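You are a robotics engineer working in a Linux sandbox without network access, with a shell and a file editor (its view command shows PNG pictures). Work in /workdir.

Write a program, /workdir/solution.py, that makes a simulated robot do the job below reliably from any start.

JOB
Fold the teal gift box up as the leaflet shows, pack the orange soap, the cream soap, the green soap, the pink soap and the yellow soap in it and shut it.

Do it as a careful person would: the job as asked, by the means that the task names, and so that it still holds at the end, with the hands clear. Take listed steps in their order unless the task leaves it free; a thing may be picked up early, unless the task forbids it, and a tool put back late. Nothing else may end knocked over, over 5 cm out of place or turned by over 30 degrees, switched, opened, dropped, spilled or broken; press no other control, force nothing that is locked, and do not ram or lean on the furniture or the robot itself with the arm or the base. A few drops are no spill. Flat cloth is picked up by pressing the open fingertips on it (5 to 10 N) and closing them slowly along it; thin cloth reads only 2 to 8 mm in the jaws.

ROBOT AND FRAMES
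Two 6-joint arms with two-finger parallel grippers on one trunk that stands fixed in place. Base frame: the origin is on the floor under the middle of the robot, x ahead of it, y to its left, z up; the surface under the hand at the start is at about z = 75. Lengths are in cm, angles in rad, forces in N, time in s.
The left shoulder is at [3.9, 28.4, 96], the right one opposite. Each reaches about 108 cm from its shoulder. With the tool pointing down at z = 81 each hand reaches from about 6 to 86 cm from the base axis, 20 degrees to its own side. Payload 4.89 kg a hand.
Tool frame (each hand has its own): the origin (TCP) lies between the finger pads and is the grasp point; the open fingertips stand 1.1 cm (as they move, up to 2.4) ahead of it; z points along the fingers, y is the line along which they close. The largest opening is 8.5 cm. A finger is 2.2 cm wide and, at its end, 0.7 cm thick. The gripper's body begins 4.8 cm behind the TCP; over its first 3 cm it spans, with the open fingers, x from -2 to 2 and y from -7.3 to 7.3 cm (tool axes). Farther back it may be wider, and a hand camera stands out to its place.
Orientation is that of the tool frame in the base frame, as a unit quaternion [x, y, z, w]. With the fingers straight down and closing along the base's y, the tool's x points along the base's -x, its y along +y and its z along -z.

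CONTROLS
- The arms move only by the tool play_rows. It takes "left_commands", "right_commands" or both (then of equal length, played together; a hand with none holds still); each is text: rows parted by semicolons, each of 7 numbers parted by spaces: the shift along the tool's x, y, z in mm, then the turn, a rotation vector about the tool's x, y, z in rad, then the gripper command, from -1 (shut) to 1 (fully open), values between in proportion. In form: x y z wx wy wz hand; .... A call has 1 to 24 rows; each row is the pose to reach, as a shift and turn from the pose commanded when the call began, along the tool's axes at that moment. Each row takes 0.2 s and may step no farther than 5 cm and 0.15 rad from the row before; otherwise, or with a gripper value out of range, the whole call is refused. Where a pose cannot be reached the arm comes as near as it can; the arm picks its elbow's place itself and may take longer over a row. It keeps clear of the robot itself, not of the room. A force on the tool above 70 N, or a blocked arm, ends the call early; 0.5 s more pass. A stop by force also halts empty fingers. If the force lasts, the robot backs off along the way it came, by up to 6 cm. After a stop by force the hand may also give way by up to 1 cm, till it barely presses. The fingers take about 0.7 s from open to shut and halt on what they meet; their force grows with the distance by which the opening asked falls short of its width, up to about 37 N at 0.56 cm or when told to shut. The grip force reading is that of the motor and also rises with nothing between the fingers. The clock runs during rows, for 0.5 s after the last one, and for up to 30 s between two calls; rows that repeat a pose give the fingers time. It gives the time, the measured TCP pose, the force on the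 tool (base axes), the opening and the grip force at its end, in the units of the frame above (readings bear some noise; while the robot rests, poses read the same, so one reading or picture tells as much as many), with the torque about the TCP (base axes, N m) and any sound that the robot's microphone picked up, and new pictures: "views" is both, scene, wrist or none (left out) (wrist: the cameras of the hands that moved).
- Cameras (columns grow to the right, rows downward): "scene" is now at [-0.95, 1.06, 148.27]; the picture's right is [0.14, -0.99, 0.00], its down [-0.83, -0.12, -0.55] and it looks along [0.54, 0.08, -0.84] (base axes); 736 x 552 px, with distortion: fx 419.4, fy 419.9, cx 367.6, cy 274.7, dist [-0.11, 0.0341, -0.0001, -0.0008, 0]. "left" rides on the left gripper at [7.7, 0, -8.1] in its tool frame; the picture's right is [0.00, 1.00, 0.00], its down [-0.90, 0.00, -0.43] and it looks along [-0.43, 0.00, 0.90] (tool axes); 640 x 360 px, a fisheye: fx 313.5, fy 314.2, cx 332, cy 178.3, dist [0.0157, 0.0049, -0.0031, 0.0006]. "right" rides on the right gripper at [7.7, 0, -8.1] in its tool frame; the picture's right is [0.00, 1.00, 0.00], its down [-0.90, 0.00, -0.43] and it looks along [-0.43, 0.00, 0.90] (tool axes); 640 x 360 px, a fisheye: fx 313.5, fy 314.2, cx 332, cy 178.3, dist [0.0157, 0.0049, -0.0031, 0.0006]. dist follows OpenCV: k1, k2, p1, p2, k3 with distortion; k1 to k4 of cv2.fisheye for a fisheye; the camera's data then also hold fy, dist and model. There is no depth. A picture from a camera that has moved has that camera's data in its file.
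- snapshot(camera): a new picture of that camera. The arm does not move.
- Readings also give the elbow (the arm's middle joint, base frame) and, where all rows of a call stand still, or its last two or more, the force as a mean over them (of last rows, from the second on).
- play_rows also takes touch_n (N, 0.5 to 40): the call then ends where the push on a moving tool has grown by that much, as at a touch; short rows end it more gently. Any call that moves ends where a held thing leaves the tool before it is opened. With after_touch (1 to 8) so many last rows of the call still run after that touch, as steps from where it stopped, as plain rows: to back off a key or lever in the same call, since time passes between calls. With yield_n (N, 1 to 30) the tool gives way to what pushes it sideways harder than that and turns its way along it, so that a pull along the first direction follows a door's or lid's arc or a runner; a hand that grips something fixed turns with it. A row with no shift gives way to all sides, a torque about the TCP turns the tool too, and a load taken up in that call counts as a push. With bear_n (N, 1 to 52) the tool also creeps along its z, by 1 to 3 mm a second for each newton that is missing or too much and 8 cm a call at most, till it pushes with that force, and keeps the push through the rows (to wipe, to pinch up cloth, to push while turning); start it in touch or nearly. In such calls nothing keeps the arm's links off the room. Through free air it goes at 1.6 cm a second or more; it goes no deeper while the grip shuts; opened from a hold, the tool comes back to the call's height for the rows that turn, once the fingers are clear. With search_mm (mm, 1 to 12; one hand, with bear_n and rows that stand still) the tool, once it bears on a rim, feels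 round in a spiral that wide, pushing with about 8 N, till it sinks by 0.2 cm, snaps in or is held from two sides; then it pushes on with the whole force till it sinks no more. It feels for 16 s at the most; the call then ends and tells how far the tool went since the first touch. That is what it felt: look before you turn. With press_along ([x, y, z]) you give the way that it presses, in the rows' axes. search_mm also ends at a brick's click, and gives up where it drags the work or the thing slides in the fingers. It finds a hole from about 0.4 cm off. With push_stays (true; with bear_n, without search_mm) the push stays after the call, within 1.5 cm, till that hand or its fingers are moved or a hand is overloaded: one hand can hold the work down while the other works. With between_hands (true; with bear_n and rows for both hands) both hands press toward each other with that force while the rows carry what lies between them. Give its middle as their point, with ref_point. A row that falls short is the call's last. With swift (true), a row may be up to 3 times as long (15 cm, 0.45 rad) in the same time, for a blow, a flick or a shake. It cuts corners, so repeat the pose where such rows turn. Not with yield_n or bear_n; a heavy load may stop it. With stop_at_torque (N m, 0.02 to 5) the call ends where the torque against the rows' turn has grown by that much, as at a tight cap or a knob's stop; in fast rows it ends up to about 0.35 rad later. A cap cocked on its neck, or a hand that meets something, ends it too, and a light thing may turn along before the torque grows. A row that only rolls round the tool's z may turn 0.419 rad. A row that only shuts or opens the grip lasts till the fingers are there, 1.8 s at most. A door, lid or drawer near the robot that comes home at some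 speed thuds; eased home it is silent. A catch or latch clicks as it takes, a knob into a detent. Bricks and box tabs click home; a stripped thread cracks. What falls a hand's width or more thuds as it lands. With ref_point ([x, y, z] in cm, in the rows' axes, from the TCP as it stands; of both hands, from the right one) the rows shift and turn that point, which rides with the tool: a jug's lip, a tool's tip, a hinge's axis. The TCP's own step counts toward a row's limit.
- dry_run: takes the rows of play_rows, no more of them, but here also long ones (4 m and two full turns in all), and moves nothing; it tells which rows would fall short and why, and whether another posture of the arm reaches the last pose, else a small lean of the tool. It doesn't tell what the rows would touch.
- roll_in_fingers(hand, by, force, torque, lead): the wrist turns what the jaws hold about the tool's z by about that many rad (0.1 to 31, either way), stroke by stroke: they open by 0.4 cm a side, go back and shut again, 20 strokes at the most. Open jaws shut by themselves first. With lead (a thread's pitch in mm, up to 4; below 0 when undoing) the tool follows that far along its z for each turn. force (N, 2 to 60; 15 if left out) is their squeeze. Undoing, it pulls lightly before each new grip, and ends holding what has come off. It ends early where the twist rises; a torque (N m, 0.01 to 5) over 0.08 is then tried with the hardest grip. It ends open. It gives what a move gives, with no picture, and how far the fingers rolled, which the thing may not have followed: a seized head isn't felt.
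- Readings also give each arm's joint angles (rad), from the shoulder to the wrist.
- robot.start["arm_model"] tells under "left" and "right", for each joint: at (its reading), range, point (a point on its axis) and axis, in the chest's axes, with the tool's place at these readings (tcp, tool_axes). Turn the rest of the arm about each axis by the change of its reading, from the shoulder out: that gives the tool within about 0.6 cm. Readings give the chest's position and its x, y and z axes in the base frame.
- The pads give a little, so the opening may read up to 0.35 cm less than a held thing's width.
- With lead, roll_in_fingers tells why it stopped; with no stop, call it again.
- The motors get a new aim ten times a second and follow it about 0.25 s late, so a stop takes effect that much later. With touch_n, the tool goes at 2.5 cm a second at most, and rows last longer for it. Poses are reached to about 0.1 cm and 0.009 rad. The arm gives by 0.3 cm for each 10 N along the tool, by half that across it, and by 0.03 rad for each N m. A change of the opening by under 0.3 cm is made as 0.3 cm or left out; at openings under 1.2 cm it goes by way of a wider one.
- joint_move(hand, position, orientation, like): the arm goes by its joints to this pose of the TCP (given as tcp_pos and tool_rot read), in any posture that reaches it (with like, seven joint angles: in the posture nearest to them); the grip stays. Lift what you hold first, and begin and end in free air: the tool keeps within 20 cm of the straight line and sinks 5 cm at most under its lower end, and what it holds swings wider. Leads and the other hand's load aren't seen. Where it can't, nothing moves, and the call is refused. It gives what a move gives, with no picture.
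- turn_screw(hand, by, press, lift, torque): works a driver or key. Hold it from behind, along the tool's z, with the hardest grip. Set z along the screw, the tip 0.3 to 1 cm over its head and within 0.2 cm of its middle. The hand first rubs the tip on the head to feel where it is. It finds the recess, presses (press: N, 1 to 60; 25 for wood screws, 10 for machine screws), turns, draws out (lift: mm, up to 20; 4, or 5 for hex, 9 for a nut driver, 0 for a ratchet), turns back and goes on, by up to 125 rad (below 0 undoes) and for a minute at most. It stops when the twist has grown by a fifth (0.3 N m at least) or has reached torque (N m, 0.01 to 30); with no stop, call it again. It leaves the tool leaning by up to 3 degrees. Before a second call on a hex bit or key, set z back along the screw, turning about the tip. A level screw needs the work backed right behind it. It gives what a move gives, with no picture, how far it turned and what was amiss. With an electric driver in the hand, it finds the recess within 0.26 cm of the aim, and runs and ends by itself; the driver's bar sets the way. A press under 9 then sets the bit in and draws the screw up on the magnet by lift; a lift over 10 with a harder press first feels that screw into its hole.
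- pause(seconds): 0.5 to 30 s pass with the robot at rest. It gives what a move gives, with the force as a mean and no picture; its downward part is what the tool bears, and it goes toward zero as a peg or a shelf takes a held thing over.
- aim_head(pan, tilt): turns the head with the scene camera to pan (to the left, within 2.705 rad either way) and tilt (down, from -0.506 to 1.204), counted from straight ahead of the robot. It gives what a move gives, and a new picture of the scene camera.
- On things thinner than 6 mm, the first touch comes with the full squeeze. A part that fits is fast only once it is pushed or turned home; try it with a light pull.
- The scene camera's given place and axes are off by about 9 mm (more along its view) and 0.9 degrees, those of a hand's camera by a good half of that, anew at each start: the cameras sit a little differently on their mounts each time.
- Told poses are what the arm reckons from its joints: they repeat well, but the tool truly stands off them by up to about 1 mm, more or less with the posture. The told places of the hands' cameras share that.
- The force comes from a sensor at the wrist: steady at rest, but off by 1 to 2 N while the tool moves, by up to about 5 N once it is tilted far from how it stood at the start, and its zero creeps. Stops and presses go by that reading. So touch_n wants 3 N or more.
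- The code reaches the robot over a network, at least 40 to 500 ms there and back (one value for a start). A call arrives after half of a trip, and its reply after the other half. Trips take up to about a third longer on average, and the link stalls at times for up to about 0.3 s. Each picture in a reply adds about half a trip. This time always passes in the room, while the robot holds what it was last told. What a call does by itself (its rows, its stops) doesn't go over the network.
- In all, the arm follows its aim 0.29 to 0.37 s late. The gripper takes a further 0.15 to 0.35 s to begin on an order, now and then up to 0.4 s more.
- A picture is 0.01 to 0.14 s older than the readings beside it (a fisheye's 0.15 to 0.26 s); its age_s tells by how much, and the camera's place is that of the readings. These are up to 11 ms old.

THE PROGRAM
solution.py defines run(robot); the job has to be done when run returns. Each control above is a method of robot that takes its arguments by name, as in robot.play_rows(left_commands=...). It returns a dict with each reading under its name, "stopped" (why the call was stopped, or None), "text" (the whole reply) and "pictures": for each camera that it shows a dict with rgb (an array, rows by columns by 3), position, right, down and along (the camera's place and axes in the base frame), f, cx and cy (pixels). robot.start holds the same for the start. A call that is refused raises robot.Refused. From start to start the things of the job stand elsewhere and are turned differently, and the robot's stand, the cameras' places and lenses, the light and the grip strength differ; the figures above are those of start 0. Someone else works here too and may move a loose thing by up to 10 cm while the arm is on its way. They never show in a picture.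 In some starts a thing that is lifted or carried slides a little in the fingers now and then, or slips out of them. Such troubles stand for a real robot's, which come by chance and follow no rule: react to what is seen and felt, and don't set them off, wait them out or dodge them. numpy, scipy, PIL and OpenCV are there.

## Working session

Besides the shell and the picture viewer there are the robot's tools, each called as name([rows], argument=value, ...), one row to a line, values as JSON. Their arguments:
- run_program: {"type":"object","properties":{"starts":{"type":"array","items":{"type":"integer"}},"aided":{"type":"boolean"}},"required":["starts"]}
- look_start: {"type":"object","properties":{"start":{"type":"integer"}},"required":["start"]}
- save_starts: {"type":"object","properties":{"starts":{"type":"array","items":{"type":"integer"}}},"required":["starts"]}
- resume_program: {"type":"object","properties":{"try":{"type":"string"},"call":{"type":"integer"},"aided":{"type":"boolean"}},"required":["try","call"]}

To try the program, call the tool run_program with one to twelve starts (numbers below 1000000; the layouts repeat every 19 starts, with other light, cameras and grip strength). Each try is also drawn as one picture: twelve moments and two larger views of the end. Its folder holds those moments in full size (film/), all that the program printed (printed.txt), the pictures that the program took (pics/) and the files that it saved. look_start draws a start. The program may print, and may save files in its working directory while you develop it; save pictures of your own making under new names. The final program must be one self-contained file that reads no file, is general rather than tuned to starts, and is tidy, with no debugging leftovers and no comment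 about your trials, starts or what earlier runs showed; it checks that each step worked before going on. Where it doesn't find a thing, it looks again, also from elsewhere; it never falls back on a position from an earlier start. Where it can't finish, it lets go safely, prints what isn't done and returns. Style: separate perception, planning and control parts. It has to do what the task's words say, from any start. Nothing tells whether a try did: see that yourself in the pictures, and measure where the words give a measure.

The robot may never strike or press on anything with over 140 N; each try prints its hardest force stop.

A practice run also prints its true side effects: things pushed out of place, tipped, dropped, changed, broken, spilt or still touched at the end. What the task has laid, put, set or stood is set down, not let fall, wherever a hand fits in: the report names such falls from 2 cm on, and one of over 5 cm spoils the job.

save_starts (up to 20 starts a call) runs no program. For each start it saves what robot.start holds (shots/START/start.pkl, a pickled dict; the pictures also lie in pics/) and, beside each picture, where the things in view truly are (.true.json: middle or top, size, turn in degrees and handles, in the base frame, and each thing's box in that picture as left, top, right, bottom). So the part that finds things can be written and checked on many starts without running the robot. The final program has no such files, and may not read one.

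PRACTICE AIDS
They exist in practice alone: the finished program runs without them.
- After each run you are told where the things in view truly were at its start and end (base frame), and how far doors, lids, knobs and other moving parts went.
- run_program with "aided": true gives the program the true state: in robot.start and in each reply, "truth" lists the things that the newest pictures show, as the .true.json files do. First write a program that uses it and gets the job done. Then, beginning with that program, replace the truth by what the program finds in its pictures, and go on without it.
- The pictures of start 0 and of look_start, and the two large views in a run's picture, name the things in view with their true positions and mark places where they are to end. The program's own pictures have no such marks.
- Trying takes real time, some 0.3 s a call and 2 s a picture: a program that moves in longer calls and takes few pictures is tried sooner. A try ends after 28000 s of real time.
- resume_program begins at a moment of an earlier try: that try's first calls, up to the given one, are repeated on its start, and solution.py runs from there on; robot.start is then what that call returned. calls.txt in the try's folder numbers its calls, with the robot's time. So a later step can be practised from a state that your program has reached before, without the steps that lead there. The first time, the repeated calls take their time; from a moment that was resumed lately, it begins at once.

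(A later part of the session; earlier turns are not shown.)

```bash
cd /workdir; ls; wc -l src/*.py dev/*.py; cat src/a_model.py
```

```text
dev
pics
runs
shots
solution.py
src
start0
   155 src/a_model.py
   250 src/b_perception.py
   190 src/c_things.py
   362 src/d_planning.py
   105 src/e_control.py
   458 src/f_job.py
     4 dev/build.py
    35 dev/cam.py
    28 dev/colors.py
    78 dev/ctl.py
    49 dev/exp.py
   131 dev/exp2.py
     6 dev/lg.py
    20 dev/maps.py
    15 dev/mont.py
    26 dev/replay.py
    21 dev/seq1.py
    39 dev/seq2.py
    43 dev/seq3.py
    51 dev/seq4.py
    67 dev/seq5.py
   129 dev/seq6.py
   146 dev/seq7.py
    68 dev/shim.py
  1520 dev/sol.py
     6 dev/t1.py
    25 dev/t2.py
    12 dev/t3.py
     9 dev/t4.py
    28 dev/vis.py
  4076 total
"""Fold the teal gift box, pack the five soaps in it and shut it.

The file has five parts: the model (frames and the card's cutting pattern), perception, planning,
control, and the job that strings them together.  Lengths are in cm, forces in N, angles in degrees.
The box frame has its origin on the table under the middle of the box's floor, with U along the
front wall, V toward the lid and Z up.
"""
import math
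from collections import namedtuple

import cv2
import numpy as np
from scipy import ndimage, sparse
from scipy.sparse.csgraph import dijkstra
from scipy.spatial.transform import Rotation

# ======================================================================================================
# Model
# ======================================================================================================

U, V, Z = np.eye(3)
HANDS = {-1: 'left', 1: 'right'}
TABLE_HEIGHT = 75.0
CARD = 0.3
HALF = CARD / 2
SOAP = np.array([6.0, 4.2, 2.2])
BOARD_HEIGHT = 0.7

Pose = namedtuple('Pose', 'p R gap')
Panel = namedtuple('Panel', 'parent hinge out outline')


class Failure(Exception):
    """A step did not work."""


def cos(deg):
    return math.cos(math.radians(deg))


def sin(deg):
    return math.sin(math.radians(deg))


def unit(v):
    v = np.asarray(v, float)
    return v / np.maximum(np.linalg.norm(v, axis=-1, keepdims=True), 1e-9)


def turn(axis, deg):
    return Rotation.from_rotvec(np.asarray(axis, float) * math.radians(deg)).as_matrix()


def wrap(deg, period=360):
    return (deg + period / 2) % period - period / 2


class Place:
    """A frame that lies flat, at x, y, z in the base frame and turned by yaw."""

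    def __init__(self, x, y, yaw, z):
        self.x, self.y, self.yaw, self.z = x, y, yaw, z
        self.origin = np.array([x, y, z], float)
        self.R = turn(Z, yaw)

    def points(self, local):
        return np.asarray(local, float) @ self.R.T + self.origin

    def local(self, points):
        return (np.asarray(points, float) - self.origin) @ self.R

    def pose(self, pose):
        return Pose(self.points(pose.p), self.R @ pose.R, pose.gap)

    def apart(self, other, arm=15.0):
        """How far the two frames are apart, counting a turn at the end of the given arm."""
        return math.hypot(self.x - other.x, self.y - other.y) + arm * abs(math.radians(wrap(self.yaw - other.yaw)))


def cutting_pattern():
    """The panels of the flat blank, parents first.  The floor's own angle tips the tray about its back edge."""
    def band(v0, v1, u0, u1=None):
        u1 = u0 if u1 is None else u1
        return [(-u0, v0), (u0, v0), (u1, v1), (-u1, v1)]

    panels = {
        'floor': Panel(None, (0, 8.15), -V, band(-8.15, 8.15, 10.65)),
        'front wall': Panel('floor', (0, -8.15), -V, band(-8.15, -12.95, 10.75)),
        'wall top': Panel('front wall', (0, -12.95), -V, band(-12.95, -13.6, 10.3)),
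        'inner wall': Panel('wall top', (0, -13.6), -V, band(-13.6, -18.15, 10.3, 10.0)),
        'back wall': Panel('floor', (0, 8.15), V, band(8.15, 13.0, 10.55)),
        'lid': Panel('back wall', (0, 13.0), V, band(13.0, 28.3, 10.2)),
        'flap': Panel('lid', (0, 28.3), V, band(28.3, 32.2, 9.2, 8.7)),
    }
    side = [(10.65, -7.85), (15.45, -7.85), (15.45, 7.85), (10.65, 7.85)]
    ear = [(10.9, 7.85), (15.15, 7.85), (15.15, 11.8), (14.15, 13.6), (10.9, 13.6)]
    wing = [(10.2, 13.7), (12.1, 14.7), (13.5, 16.4), (14.05, 18.3), (14.05, 26.3), (12.9, 28.0), (10.2, 28.0)]
    for s, name in HANDS.items():
        panels[name + ' side'] = Panel('floor', (s * 10.65, 0), s * U, [(s * u, v) for u, v in side])
        panels[name + ' wing'] = Panel('lid', (s * 10.2, 22.3), s * U, [(s * u, v) for u, v in wing])
        for t, end in ((-1, ' front ear'), (1, ' back ear')):
            panels[name + end] = Panel(name + ' side', (s * 13, t * 7.85), t * V, [(s * u, t * v) for u, v in ear])
    for name, panel in panels.items():
        outline = np.array([(u, v, HALF) for u, v in panel.outline])
        if np.cross(outline[1] - outline[0], outline[2] - outline[1])[2] < 0:
            outline = outline[::-1]
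        panels[name] = panel._replace(hinge=np.array([*panel.hinge, HALF]), outline=outline)
    return panels


PANELS = cutting_pattern()
FLAT = {name: 0.0 for name in PANELS}


def panel_frames(angles):
    """For each panel the rotation and shift that take it from the flat blank to where it stands."""
    frames = {None: (np.eye(3), np.zeros(3))}
    for name, panel in PANELS.items():
        R, t = frames[panel.parent]
        fold = turn(np.cross(panel.out, Z), angles[name])
        frames[name] = (R @ fold, t + R @ (panel.hinge - fold @ panel.hinge))
    del frames[None]
    return frames


class Rim:
    """Points along the edges of all panels, with the direction of each edge."""

    def __init__(self, spacing):
        points, along, owner = [], [], []
        for index, panel in enumerate(PANELS.values()):
            for a, b in zip(panel.outline, np.roll(panel.outline, -1, axis=0)):
                count = round(np.linalg.norm(b - a) / spacing)
                points += [a + (b - a) * (k + 0.5) / count for k in range(count)]
                along += [unit(b - a)] * count
                owner += [index] * count
        self.points, self.along, self.owner = np.array(points), np.array(along), np.array(owner)
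        beyond = self.points + 0.05 * np.cross(self.along, Z)
        self.cut = ~np.any([inside(panel.outline, beyond) for panel in PANELS.values()], axis=0)

    def folded(self, angles):
        """The points, their edges' directions and their panels' normals in the box frame."""
        frames = list(panel_frames(angles).values())
        R = np.array([R for R, _ in frames])[self.owner]
        t = np.array([t for _, t in frames])[self.owner]
        return np.einsum('nij,nj->ni', R, self.points) + t, np.einsum('nij,nj->ni', R, self.along), R[:, :, 2]


def inside(outline, points, margin=0.0):
    """Which points lie within a convex, counter-clockwise outline (in its plane)."""
    inward = unit(np.cross(Z, np.roll(outline, -1, axis=0) - outline))
    return np.all(points @ inward.T - np.sum(outline * inward, axis=1) > margin, axis=1)


FINE_RIM, COARSE_RIM = Rim(0.6), Rim(2.5)
```

```bash
cd /workdir; cat src/d_planning.py
```

```text
# ======================================================================================================
# Planning: paths of the hands, all in the box frame
# ======================================================================================================

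FINGER_WIDTH, FINGER_THICKNESS = 2.2, 0.7
WALL = 4.85
SPOTS = ((-6.2, 3.2, 90), (0.0, 3.2, 90), (6.2, 3.2, 90), (-3.9, -3.1, 0), (3.9, -3.1, 0))


def fingertip_lead(gap):
    """How far the fingertips stand ahead of the TCP."""
    return math.sqrt(5.75 ** 2 - (3.7 - (8.5 - gap) / 2) ** 2) - 3.34


def tip_pose(tip, x, z=-Z, gap=0.0):
    """The middle between the fingertips is at `tip`; x and z are the tool's axes."""
    z = unit(z)
    x = unit(x - np.dot(x, z) * z)
    return Pose(np.asarray(tip, float) - z * fingertip_lead(gap), np.column_stack([x, np.cross(z, x), z]), gap)


def pad_pose(tip, out, x, lean, gap):
    """The end of the pad on the side `out` is at `tip`, and the hand leans to that side."""
    pose = tip_pose(tip, x, -Z * cos(lean) - out * sin(lean), gap)
    return shifted(pose, -pose.R[:, 1] * np.sign(pose.R[:, 1] @ out) * gap / 2)


def shifted(pose, by):
    return pose._replace(p=pose.p + by)


def resting(side, v=0.0, height=14.0):
    """Beside the box and above it, with the camera looking along it."""
    return tip_pose((side * 14, v, height), -V, gap=4.5)


def holding(u, v, away, lean, height):
    """Shut fingers over a point of the card, leaning away from the work."""
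    away = unit(away)
    return tip_pose((u, v, height + FINGER_WIDTH / 2 * sin(lean)), away, -Z * cos(lean) - away * sin(lean))


class Crease:
    """A crease of a panel that lies flat, worked with the outer pad of a half open hand."""

    def __init__(self, hinge, out, x, length):
        self.hinge, self.out, self.x, self.length = np.array([*hinge, HALF]), out, x, length

    def point(self, angle, radius):
        """On the panel's outer face."""
        along, outer = self.out * cos(angle) + Z * sin(angle), self.out * sin(angle) - Z * cos(angle)
        return self.hinge + along * radius + outer * HALF

    def at_edge(self, angle, away, height):
        return pad_pose(self.point(angle, self.length + away) + Z * (height + 0.07), self.out, self.x, 6, 4.5)

    def at_face(self, angle, radius=None):
        radius = radius or self.length - 0.9
        return pad_pose(self.point(angle, radius), self.out, self.x, np.interp(angle, [90, 150], [25, 0]), 3.2)

    def wedge(self, height=0.4):
        """The pad slips under the lifted edge."""
        return [pad_pose(self.hinge + self.out * (self.length + away) + Z * (z - HALF), self.out, self.x, 25, 3.2)
                for away, z in ((1.2, 1.2), (0.6, height), (-0.7, height))]

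    def arc(self, start, end, radius=None):
        return [self.at_face(a, radius) for a in np.linspace(start, end, max(2, round(abs(end - start) / 10) + 1))]


SIDES = {s: Crease((s * 10.65, 0), s * U, -V, 4.8) for s in HANDS}
WINGS = {s: Crease((s * 10.2, 22.3), s * U, -V, 3.85) for s in HANDS}
FLAPS = {s: Crease((s * 3, 28.3), V, s * U, 3.9) for s in HANDS}
INNER_WALL = Crease((0, -13.25), -V, U, 4.9)
FRONT = Crease((0, -8.15), -V, U, 10.0)
BACKS = {s: Crease((s * 3, 8.15), V, s * U, 24.05) for s in HANDS}


def at_ear(side, end, angle):
    """Shut fingers against the outer face of an ear that is turned in by the angle."""
    along = end * V * cos(angle) - side * U * sin(angle)
    outer = end * V * sin(angle) + side * U * cos(angle)
    tip = np.array([side * 10.65, end * 7.85, np.interp(angle, [0, 110], [0.7, 2.2])]) + 4.0 * along
    tip += outer * (HALF + FINGER_WIDTH / 2 * abs(outer[0]) + 0.75 * abs(outer[1]))
    return tip_pose(tip, side * U, -Z - side * U * np.interp(angle, [0, 90], [0.14, 0]))


def on_side_wall(side, height, gap):
    return tip_pose((side * 10.65, 0, height), -V, gap=gap)


def knuckle(v, z, lean):
    """The inner corner of the shut fingertips is at v, z in front of the box."""
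    return shifted(pad_pose((0, v, z), -V, U, lean, 0.0), 0.72 * (-V * cos(lean) - Z * sin(lean)))


def raising_front():
    return [knuckle(-8.3 - 7.6 * cos(a), HALF + 7.6 * sin(a), 25) for a in np.linspace(20, 88, 10)]


def rolling_front():
    """Push the inner wall over the ears, open the hand astride the wall and draw the inner wall down."""
    def over(angle, radius):
        return -8.0 + radius * sin(angle) - 0.3 * cos(angle), 5.0 + radius * cos(angle) + 0.3 * sin(angle)

    path = [knuckle(*over(a, np.interp(a, [0, 50], [2.9, 4.0])), np.interp(a, [0, 75], [25, 11]))
            for a in np.linspace(10, 75, 8)]
    path += [path[-1]] * 3
    for gap in np.linspace(0.6, 4.8, 8):
        path += [pad_pose((0, *over(75, 3.5)), V, U, -11, gap)] * 2
    path += [path[-1]] * 3
    for a in (90, 105, 120, 135, 150):
        v, z = -7.5 + 3.3 * sin(a) - HALF * cos(a), 4.95 + 3.3 * cos(a) + HALF * sin(a)
        gap = v + 8.3 + np.interp(a, [90, 135, 180], [0.4, 0, -0.3])
        path += [pad_pose((0, v, z), V, U, -np.interp(a, [90, 150], [11, 0]), gap)] * 6
    return path


def astride_front(v, z, gap):
    return tip_pose((0, v, z), U, gap=gap)


def pinching_front():
    steps = ((-7.0, 1.4, 2.6), (-7.0, 0.6, 2.6), (-7.3, 0.6, 2.0), (-7.5, 0.7, 1.6), (-7.7, 0.9, 1.2),
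             (-7.8, 1.1, 0.8), (-7.8, 1.1, 0.0))
    return [astride_front(*step) for step in steps for _ in range(6)]


def behind(side, v, z, lean, deeper=0.0):
    """The side of the shut fingers faces the lid's outside, with their end at v, z."""
    along, across = -Z * cos(lean) - V * sin(lean), V * cos(lean) - Z * sin(lean)
    twist = 25 if side < 0 else 0
    tip = np.array([side * 3, v, z]) + across * (FINGER_WIDTH / 2 * cos(twist) + FINGER_THICKNESS * sin(twist))
    return tip_pose(tip + along * deeper, across * cos(twist) + side * U * sin(twist), along)


def behind_back(side, angle, radius, lean, deeper=0.0):
    return behind(side, *BACKS[side].point(angle, radius)[1:], lean, deeper)


def tilting_lid(side, start, end):
    """Raise the back wall by the lid, and bend the lid forward till it points at the angle `end`."""
    low = [behind_back(side, a, np.interp(a, [45, 85], [20.2, 16]), 20, np.interp(a, [3, 11, 45, 70], [0.6, 2.5, 2.5, 0]))
           for a in np.linspace(start, 85, 16)]
    return low + [behind(side, 8.15 + 10 * cos(a) + HALF * sin(a), 5 + 10 * sin(a) - HALF * cos(a),
                         np.interp(a, [90, 130], [20, 15])) for a in np.linspace(95, end, 4)]


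def on_front_wall(side, v, z):
    """Half open fingers that stand on the front wall: they hold the tray and guide the flap."""
    return tip_pose((side * 3, v, z), -V, -Z * cos(8) + V * sin(8), 5.0)


def at_corner(side, tilt, fold, away=0.0, higher=0.0):
    """One finger behind the lid, which points at the angle `tilt`, the other behind the wing, turned by `fold`."""
    gap, reach = 4.5, 2.7
    wall = min(90, 47 + (tilt - 55) * 0.85)
    hinge = np.array([0, 8.15 + WALL * cos(wall), HALF + WALL * sin(wall)])
    along, inner = V * cos(tilt) + Z * sin(tilt), Z * cos(tilt) - V * sin(tilt)
    wing, wing_outer = side * U * cos(fold) + inner * sin(fold), side * U * sin(fold) - inner * cos(fold)
    on_wing = hinge + along * np.interp(tilt, [55, 90], [13.5, 12.5]) + side * U * 10.2 + wing * reach
    on_lid = on_wing - (inner * reach + along * np.interp(tilt, [90, 155], [0, 2.2])) * sin(fold)
    on_lid = on_lid - side * U * math.sqrt(gap ** 2 - np.sum((on_lid - on_wing) ** 2))
    y = unit(on_wing - on_lid)
    z = -Z - side * U * 0.2 - V * np.interp(tilt, [55, 85, 110], [0.62, 0.3, 0.1])
    z = unit(z - (z @ y) * y)
    x = np.cross(y, z) * np.sign(np.cross(y, z) @ (side * U + V))

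    def foremost(finger, direction):
        return max((finger * y * (gap / 2 + t) + x * k * FINGER_WIDTH / 2) @ direction
                   for t in (0, FINGER_THICKNESS) for k in (-1, 1))

    tip = (on_lid + on_wing) / 2 + x * FINGER_WIDTH / 2
    tip = tip + inner * (inner @ (on_lid - tip) - HALF - away - foremost(-1, inner))
    if fold > 30:
        tip = tip + side * U * (wing_outer @ (on_wing - tip) + HALF + foremost(1, -wing_outer)) / max(sin(fold), 0.7)
    return tip_pose(tip + Z * higher, -x, z, gap)


# ======================================================================================================
# Planning: where the box has to lie for each stage, and how it gets there
# ======================================================================================================

Stage = namedtuple('Stage', 'poses footing')

FOOTING = [(u, v, 0) for u in (-7, 7) for v in (-6, 6)]


def side_stage(s):
    poses = [(s, pose) for pose in (resting(s), SIDES[s].at_edge(0, 0.9, 0), *SIDES[s].wedge())]
    return Stage(poses + [(-s, holding(-3 * s, 0, -s * U, 20, 0))], [(s * 17, 0, 0), *FOOTING])


def ear_stage(s):
    poses = [(s, at_ear(s, end, angle)) for end in (-1, 1) for angle in (-40, 20, 60)]
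    return Stage(poses + [(s, resting(s)), (-s, holding(-3 * s, 0, -s * U, 20, 0))], FOOTING)


def wing_stage(s):
    poses = [(s, pose) for pose in (resting(s, 22), WINGS[s].at_edge(0, 0.9, 0), *WINGS[s].wedge())]
    return Stage(poses + [(-s, holding(-3 * s, 22, -s * U, 20, 0))], [(s * 16, 22, 0), *FOOTING])


def back_stage(s):
    poses = [(s, pose) for pose in (FLAPS[s].at_edge(0, 0.9, 0), FLAPS[s].wedge()[0], BACKS[s].at_face(40, 22),
                                    behind(s, 31, 12, 20), *tilting_lid(s, 8, 112)[::6], holding(s * 3, 22, s * U, 20, 0))]
    poses += [(-s, pose) for pose in (holding(-3 * s, 0, (-s, -0.3, 0), 22, 0), holding(-4 * s, 20, -s * U - V, 25, 0),
                                      on_front_wall(-s, -7.9, 5), resting(-s, -2))]
    return Stage(poses, [(3 * s, 34, 0), *FOOTING])


FRONT_STAGE = Stage([(1, INNER_WALL.at_edge(0, 0.9, 0)), (1, FRONT.wedge()[0]), (1, knuckle(-20, 4, 25)),
                     (-1, holding(-3, 3, V - U, 20, 0))], [(-1, -20, 0), (1, -20, 0)])
SHUT_STAGE = Stage([(1, at_corner(1, 55, 0, 5, 1)), (-1, at_corner(-1, 90, 0, 3, 5)), (-1, at_corner(-1, 90, 0)),
                    *[(s, at_corner(s, 155, 95)) for s in HANDS], (-1, on_front_wall(-1, -12, 6)), (-1, resting(-1, -4)),
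                    (1, tip_pose((16, 18, 0), -V, gap=4.5)), (1, tip_pose((11, -3, 0), -V, gap=4.5))],
                   [(u, -12, 0) for u in (-11, 11)])


class Arm:
    """The reach of one arm and the room that it takes up."""

    def __init__(self, model, chest):
        point, axis = np.array(model['point']), np.array(model['axis'])
        normal, tool_z = axis[1], np.array(model['tool_axes'])[2]

        def in_plane(v):
            return np.linalg.norm(v - normal * (v @ normal))

        wrist = point[6] + tool_z * ((point[5] - point[6]) @ tool_z)
        self.base = point[0] + chest
        self.upper, self.fore = in_plane(point[3] - point[1]), in_plane(point[4] - point[3])
        self.link, self.hand = in_plane(wrist - point[4]), np.linalg.norm(model['tcp'] - wrist)
        self.offset = (wrist - point[0]) @ normal * np.sign(np.cross(wrist - point[0], normal)[2])

    def joints(self, p, R):
        """The wrist's middle, the joint before it and the normal of the arm's plane."""
        wrist = p - self.hand * R[..., 2]
        dx, dy = np.moveaxis((wrist - self.base)[..., :2], -1, 0)
        azimuth = np.arctan2(dy, dx) - np.arcsin(np.clip(self.offset / np.hypot(dx, dy), -1, 1))
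        normal = np.stack([-np.sin(azimuth), np.cos(azimuth), np.zeros_like(azimuth)], axis=-1)
        return wrist, wrist - self.link * unit(np.cross(R[..., 2], normal)), normal

    def roll(self, p, R):
        wrist, joint, _ = self.joints(p, R)
        return np.degrees(np.arctan2(*[np.sum((joint - wrist) * R[..., k], axis=-1) for k in (1, 0)]))

    def leeway(self, p, R):
        """How far a pose is within the arm's limits, roughly in cm."""
        wrist, joint, _ = self.joints(p, R)
        stretch = np.sqrt(np.maximum(np.sum((joint - self.base) ** 2, axis=-1) - self.offset ** 2, 0))
        over_trunk = np.maximum(wrist[..., 2] - self.base[2] - 7, 0) / 2
        return np.min([self.upper + self.fore - 1 - stretch, (172 - abs(self.roll(p, R))) / 3,
                       np.linalg.norm((wrist - self.base)[..., :2], axis=-1) - 27 + over_trunk,
                       wrist[..., 0] - self.base[0] - 9.5 + over_trunk], axis=0)

    def balls(self, p, R, gap):
        """Centres and radii of balls that cover the hand and the wrist."""
        wrist, joint, normal = self.joints(p, R)
        parts = [((0, s * y, z), radius) for s in (-1, 1)
                 for y, z, radius in ((gap / 2, 1.3, 1.2), (gap / 2 + 0.8, -2.0, 1.5), (gap / 4 + 3.2, -6.0, 2.2))]
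        parts += [((0, 0, -10), 4.5), ((7.7, 0, -9), 3.0), ((0, 0, -17), 5.0)]
        return [(p + R @ centre, radius) for centre, radius in parts] + [
            (wrist, 6.0), (joint, 6.0), (joint - self.offset * normal, 6.0)]

    def whole(self, pose, elbow):
        """Balls that cover the whole arm."""
        _, joint, normal = self.joints(pose.p, pose.R)
        shoulder = self.base + self.offset * normal
        links = ((self.base, shoulder), (shoulder, elbow + self.offset * normal), (elbow, joint - self.offset * normal))
        return self.balls(*pose) + [(a + (b - a) * k, 7.0) for a, b in links for k in np.linspace(0, 1, 9)]


class Layout:
    """Chooses places on the table for the box, folded by the given angles, and ways to slide it there."""
    XS, YS, YAWS = np.arange(24, 66, 1.5), np.arange(-15, 52, 1.5), np.arange(-180, 180, 5.0)
    AMPLE, ENOUGH = 3.0, 1.5

    def __init__(self, table, arms, angles):
        self.table, self.arms, self.angles = table, arms, angles
        self.nodes = np.stack(np.meshgrid(self.XS, self.YS, self.YAWS, indexing='ij'), axis=-1).reshape(-1, 3)

    def frames(self, nodes):
        R = Rotation.from_rotvec(np.radians(nodes[:, 2:]) * Z).as_matrix()
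        return np.column_stack([nodes[:, :2], np.full(len(nodes), self.table.z)]), R

    def spread(self, nodes, points):
        origin, R = self.frames(nodes)
        return origin[:, None] + np.asarray(points, float) @ R.transpose(0, 2, 1)

    def card_margin(self, nodes):
        return self.table.clearance(self.spread(nodes, COARSE_RIM.folded(self.angles)[0][COARSE_RIM.cut])).min(axis=1)

    def margin(self, nodes, stage):
        """The least room, in cm, that each of these places leaves for the stage."""
        origin, R = self.frames(nodes)
        margins = [self.card_margin(nodes) + 0.5, self.table.support(self.spread(nodes, stage.footing)).min(axis=1)]
        for side, pose in stage.poses:
            p, tool = origin + R @ pose.p, R @ pose.R
            margins.append(self.arms[side].leeway(p, tool))
            margins += [self.table.clearance(c) - radius for c, radius in self.arms[side].balls(p, tool, pose.gap)]
        return np.min(margins, axis=0)

    def square(self):
        """The places at which the box faces the robot, more or less."""
        return self.nodes[abs(wrap(self.nodes[:, 2] + 90)) <= 20]

    def margin_at(self, place, stage):
        return self.margin(np.array([[place.x, place.y, place.yaw]]), stage)[0]

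    def best_place(self, stages, now):
        """The place for the first of the stages, with an eye on the later ones; `now` if that will do."""
        nodes = self.square()
        margin = self.margin(nodes, stages[0])
        if self.margin_at(now, stages[0]) >= min(self.ENOUGH, margin.max() - 0.7) and abs(wrap(now.yaw + 90)) < 23:
            return now
        fair = margin >= min(self.ENOUGH + 0.7, margin.max())
        nodes, margin = nodes[fair], margin[fair]
        merit = np.minimum(margin, self.AMPLE) - 0.03 * abs(nodes[:, 2] + 90)
        merit -= 0.02 * np.hypot(nodes[:, 0] - now.x, nodes[:, 1] - now.y)
        still = np.ones(len(nodes), bool)
        for stage in stages[1:]:
            still &= self.margin(nodes, stage) > self.ENOUGH + 0.3
            merit += 0.7 * still
        return Place(*nodes[np.argmax(merit)], now.z)

    def first_fold(self, now):
        """The side to fold first, and the nearest place for that which needs no turn of the flat blank."""
        shifts = np.array([(x, y, 0) for x in range(-14, 15) for y in range(-14, 15)], float)
        nodes, way = shifts + (now.x, now.y, now.yaw), np.linalg.norm(shifts, axis=1)
        passable = self.card_margin(nodes - shifts / 2) >= min(0.5, self.card_margin(nodes[way == 0])[0])
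        merits = {s: np.minimum(self.margin(nodes, side_stage(s)), 1.0 + (way > 0)) - 0.06 * way - 1.4 * (way > 0)
                  - 100 * ~passable for s in HANDS}
        side = max(HANDS, key=lambda s: merits[s].max() + 0.01 * s)
        return side, Place(*nodes[np.argmax(merits[side])], now.z)

    def way(self, start, goal, side):
        """Places through which the box, gripped by a side wall, can slide from start to goal."""
        shape = (len(self.XS), len(self.YS), len(self.YAWS))
        room = self.margin(self.nodes, Stage([(side, on_side_wall(side, 3.0, 2.0))], FOOTING))
        toll = 1 + 4 * np.maximum(self.AMPLE - room, 0) ** 2 + 300 * np.maximum(0.5 - room, 0)
        index = np.arange(len(self.nodes)).reshape(shape)
        rows, columns, costs = [], []
        for step in np.array(list(np.ndindex(3, 3, 3)))[14:] - 1:
            other = np.roll(index, -step, axis=(0, 1, 2)).ravel()
            near = np.hypot(*(self.nodes[other, :2] - self.nodes[:, :2]).T) < 3
            rows.append(index.ravel()[near])
            columns.append(other[near])
            costs.append(np.linalg.norm(step) * (toll + toll[other])[near])
        graph = sparse.csr_matrix((np.concatenate(costs), (np.concatenate(rows), np.concatenate(columns))),
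                                  shape=(index.size, index.size))
        first, last = (np.argmin(np.hypot(*(self.nodes[:, :2] - (p.x, p.y)).T) + abs(wrap(self.nodes[:, 2] - p.yaw)))
                       for p in (start, goal))
        _, previous = dijkstra(graph, directed=False, indices=last, return_predecessors=True)
        chain = [first]
        while chain[-1] != last:
            chain.append(previous[chain[-1]])
        path = np.vstack([(start.x, start.y, start.yaw), self.nodes[chain[1:-1]], (goal.x, goal.y, goal.yaw)])
        path[:, 2] = np.degrees(np.unwrap(np.radians(path[:, 2])))
        path[1:-1] = (path[:-2] + path[1:-1] + path[2:]) / 3
        return [Place(*node, start.z) for node in path]
```

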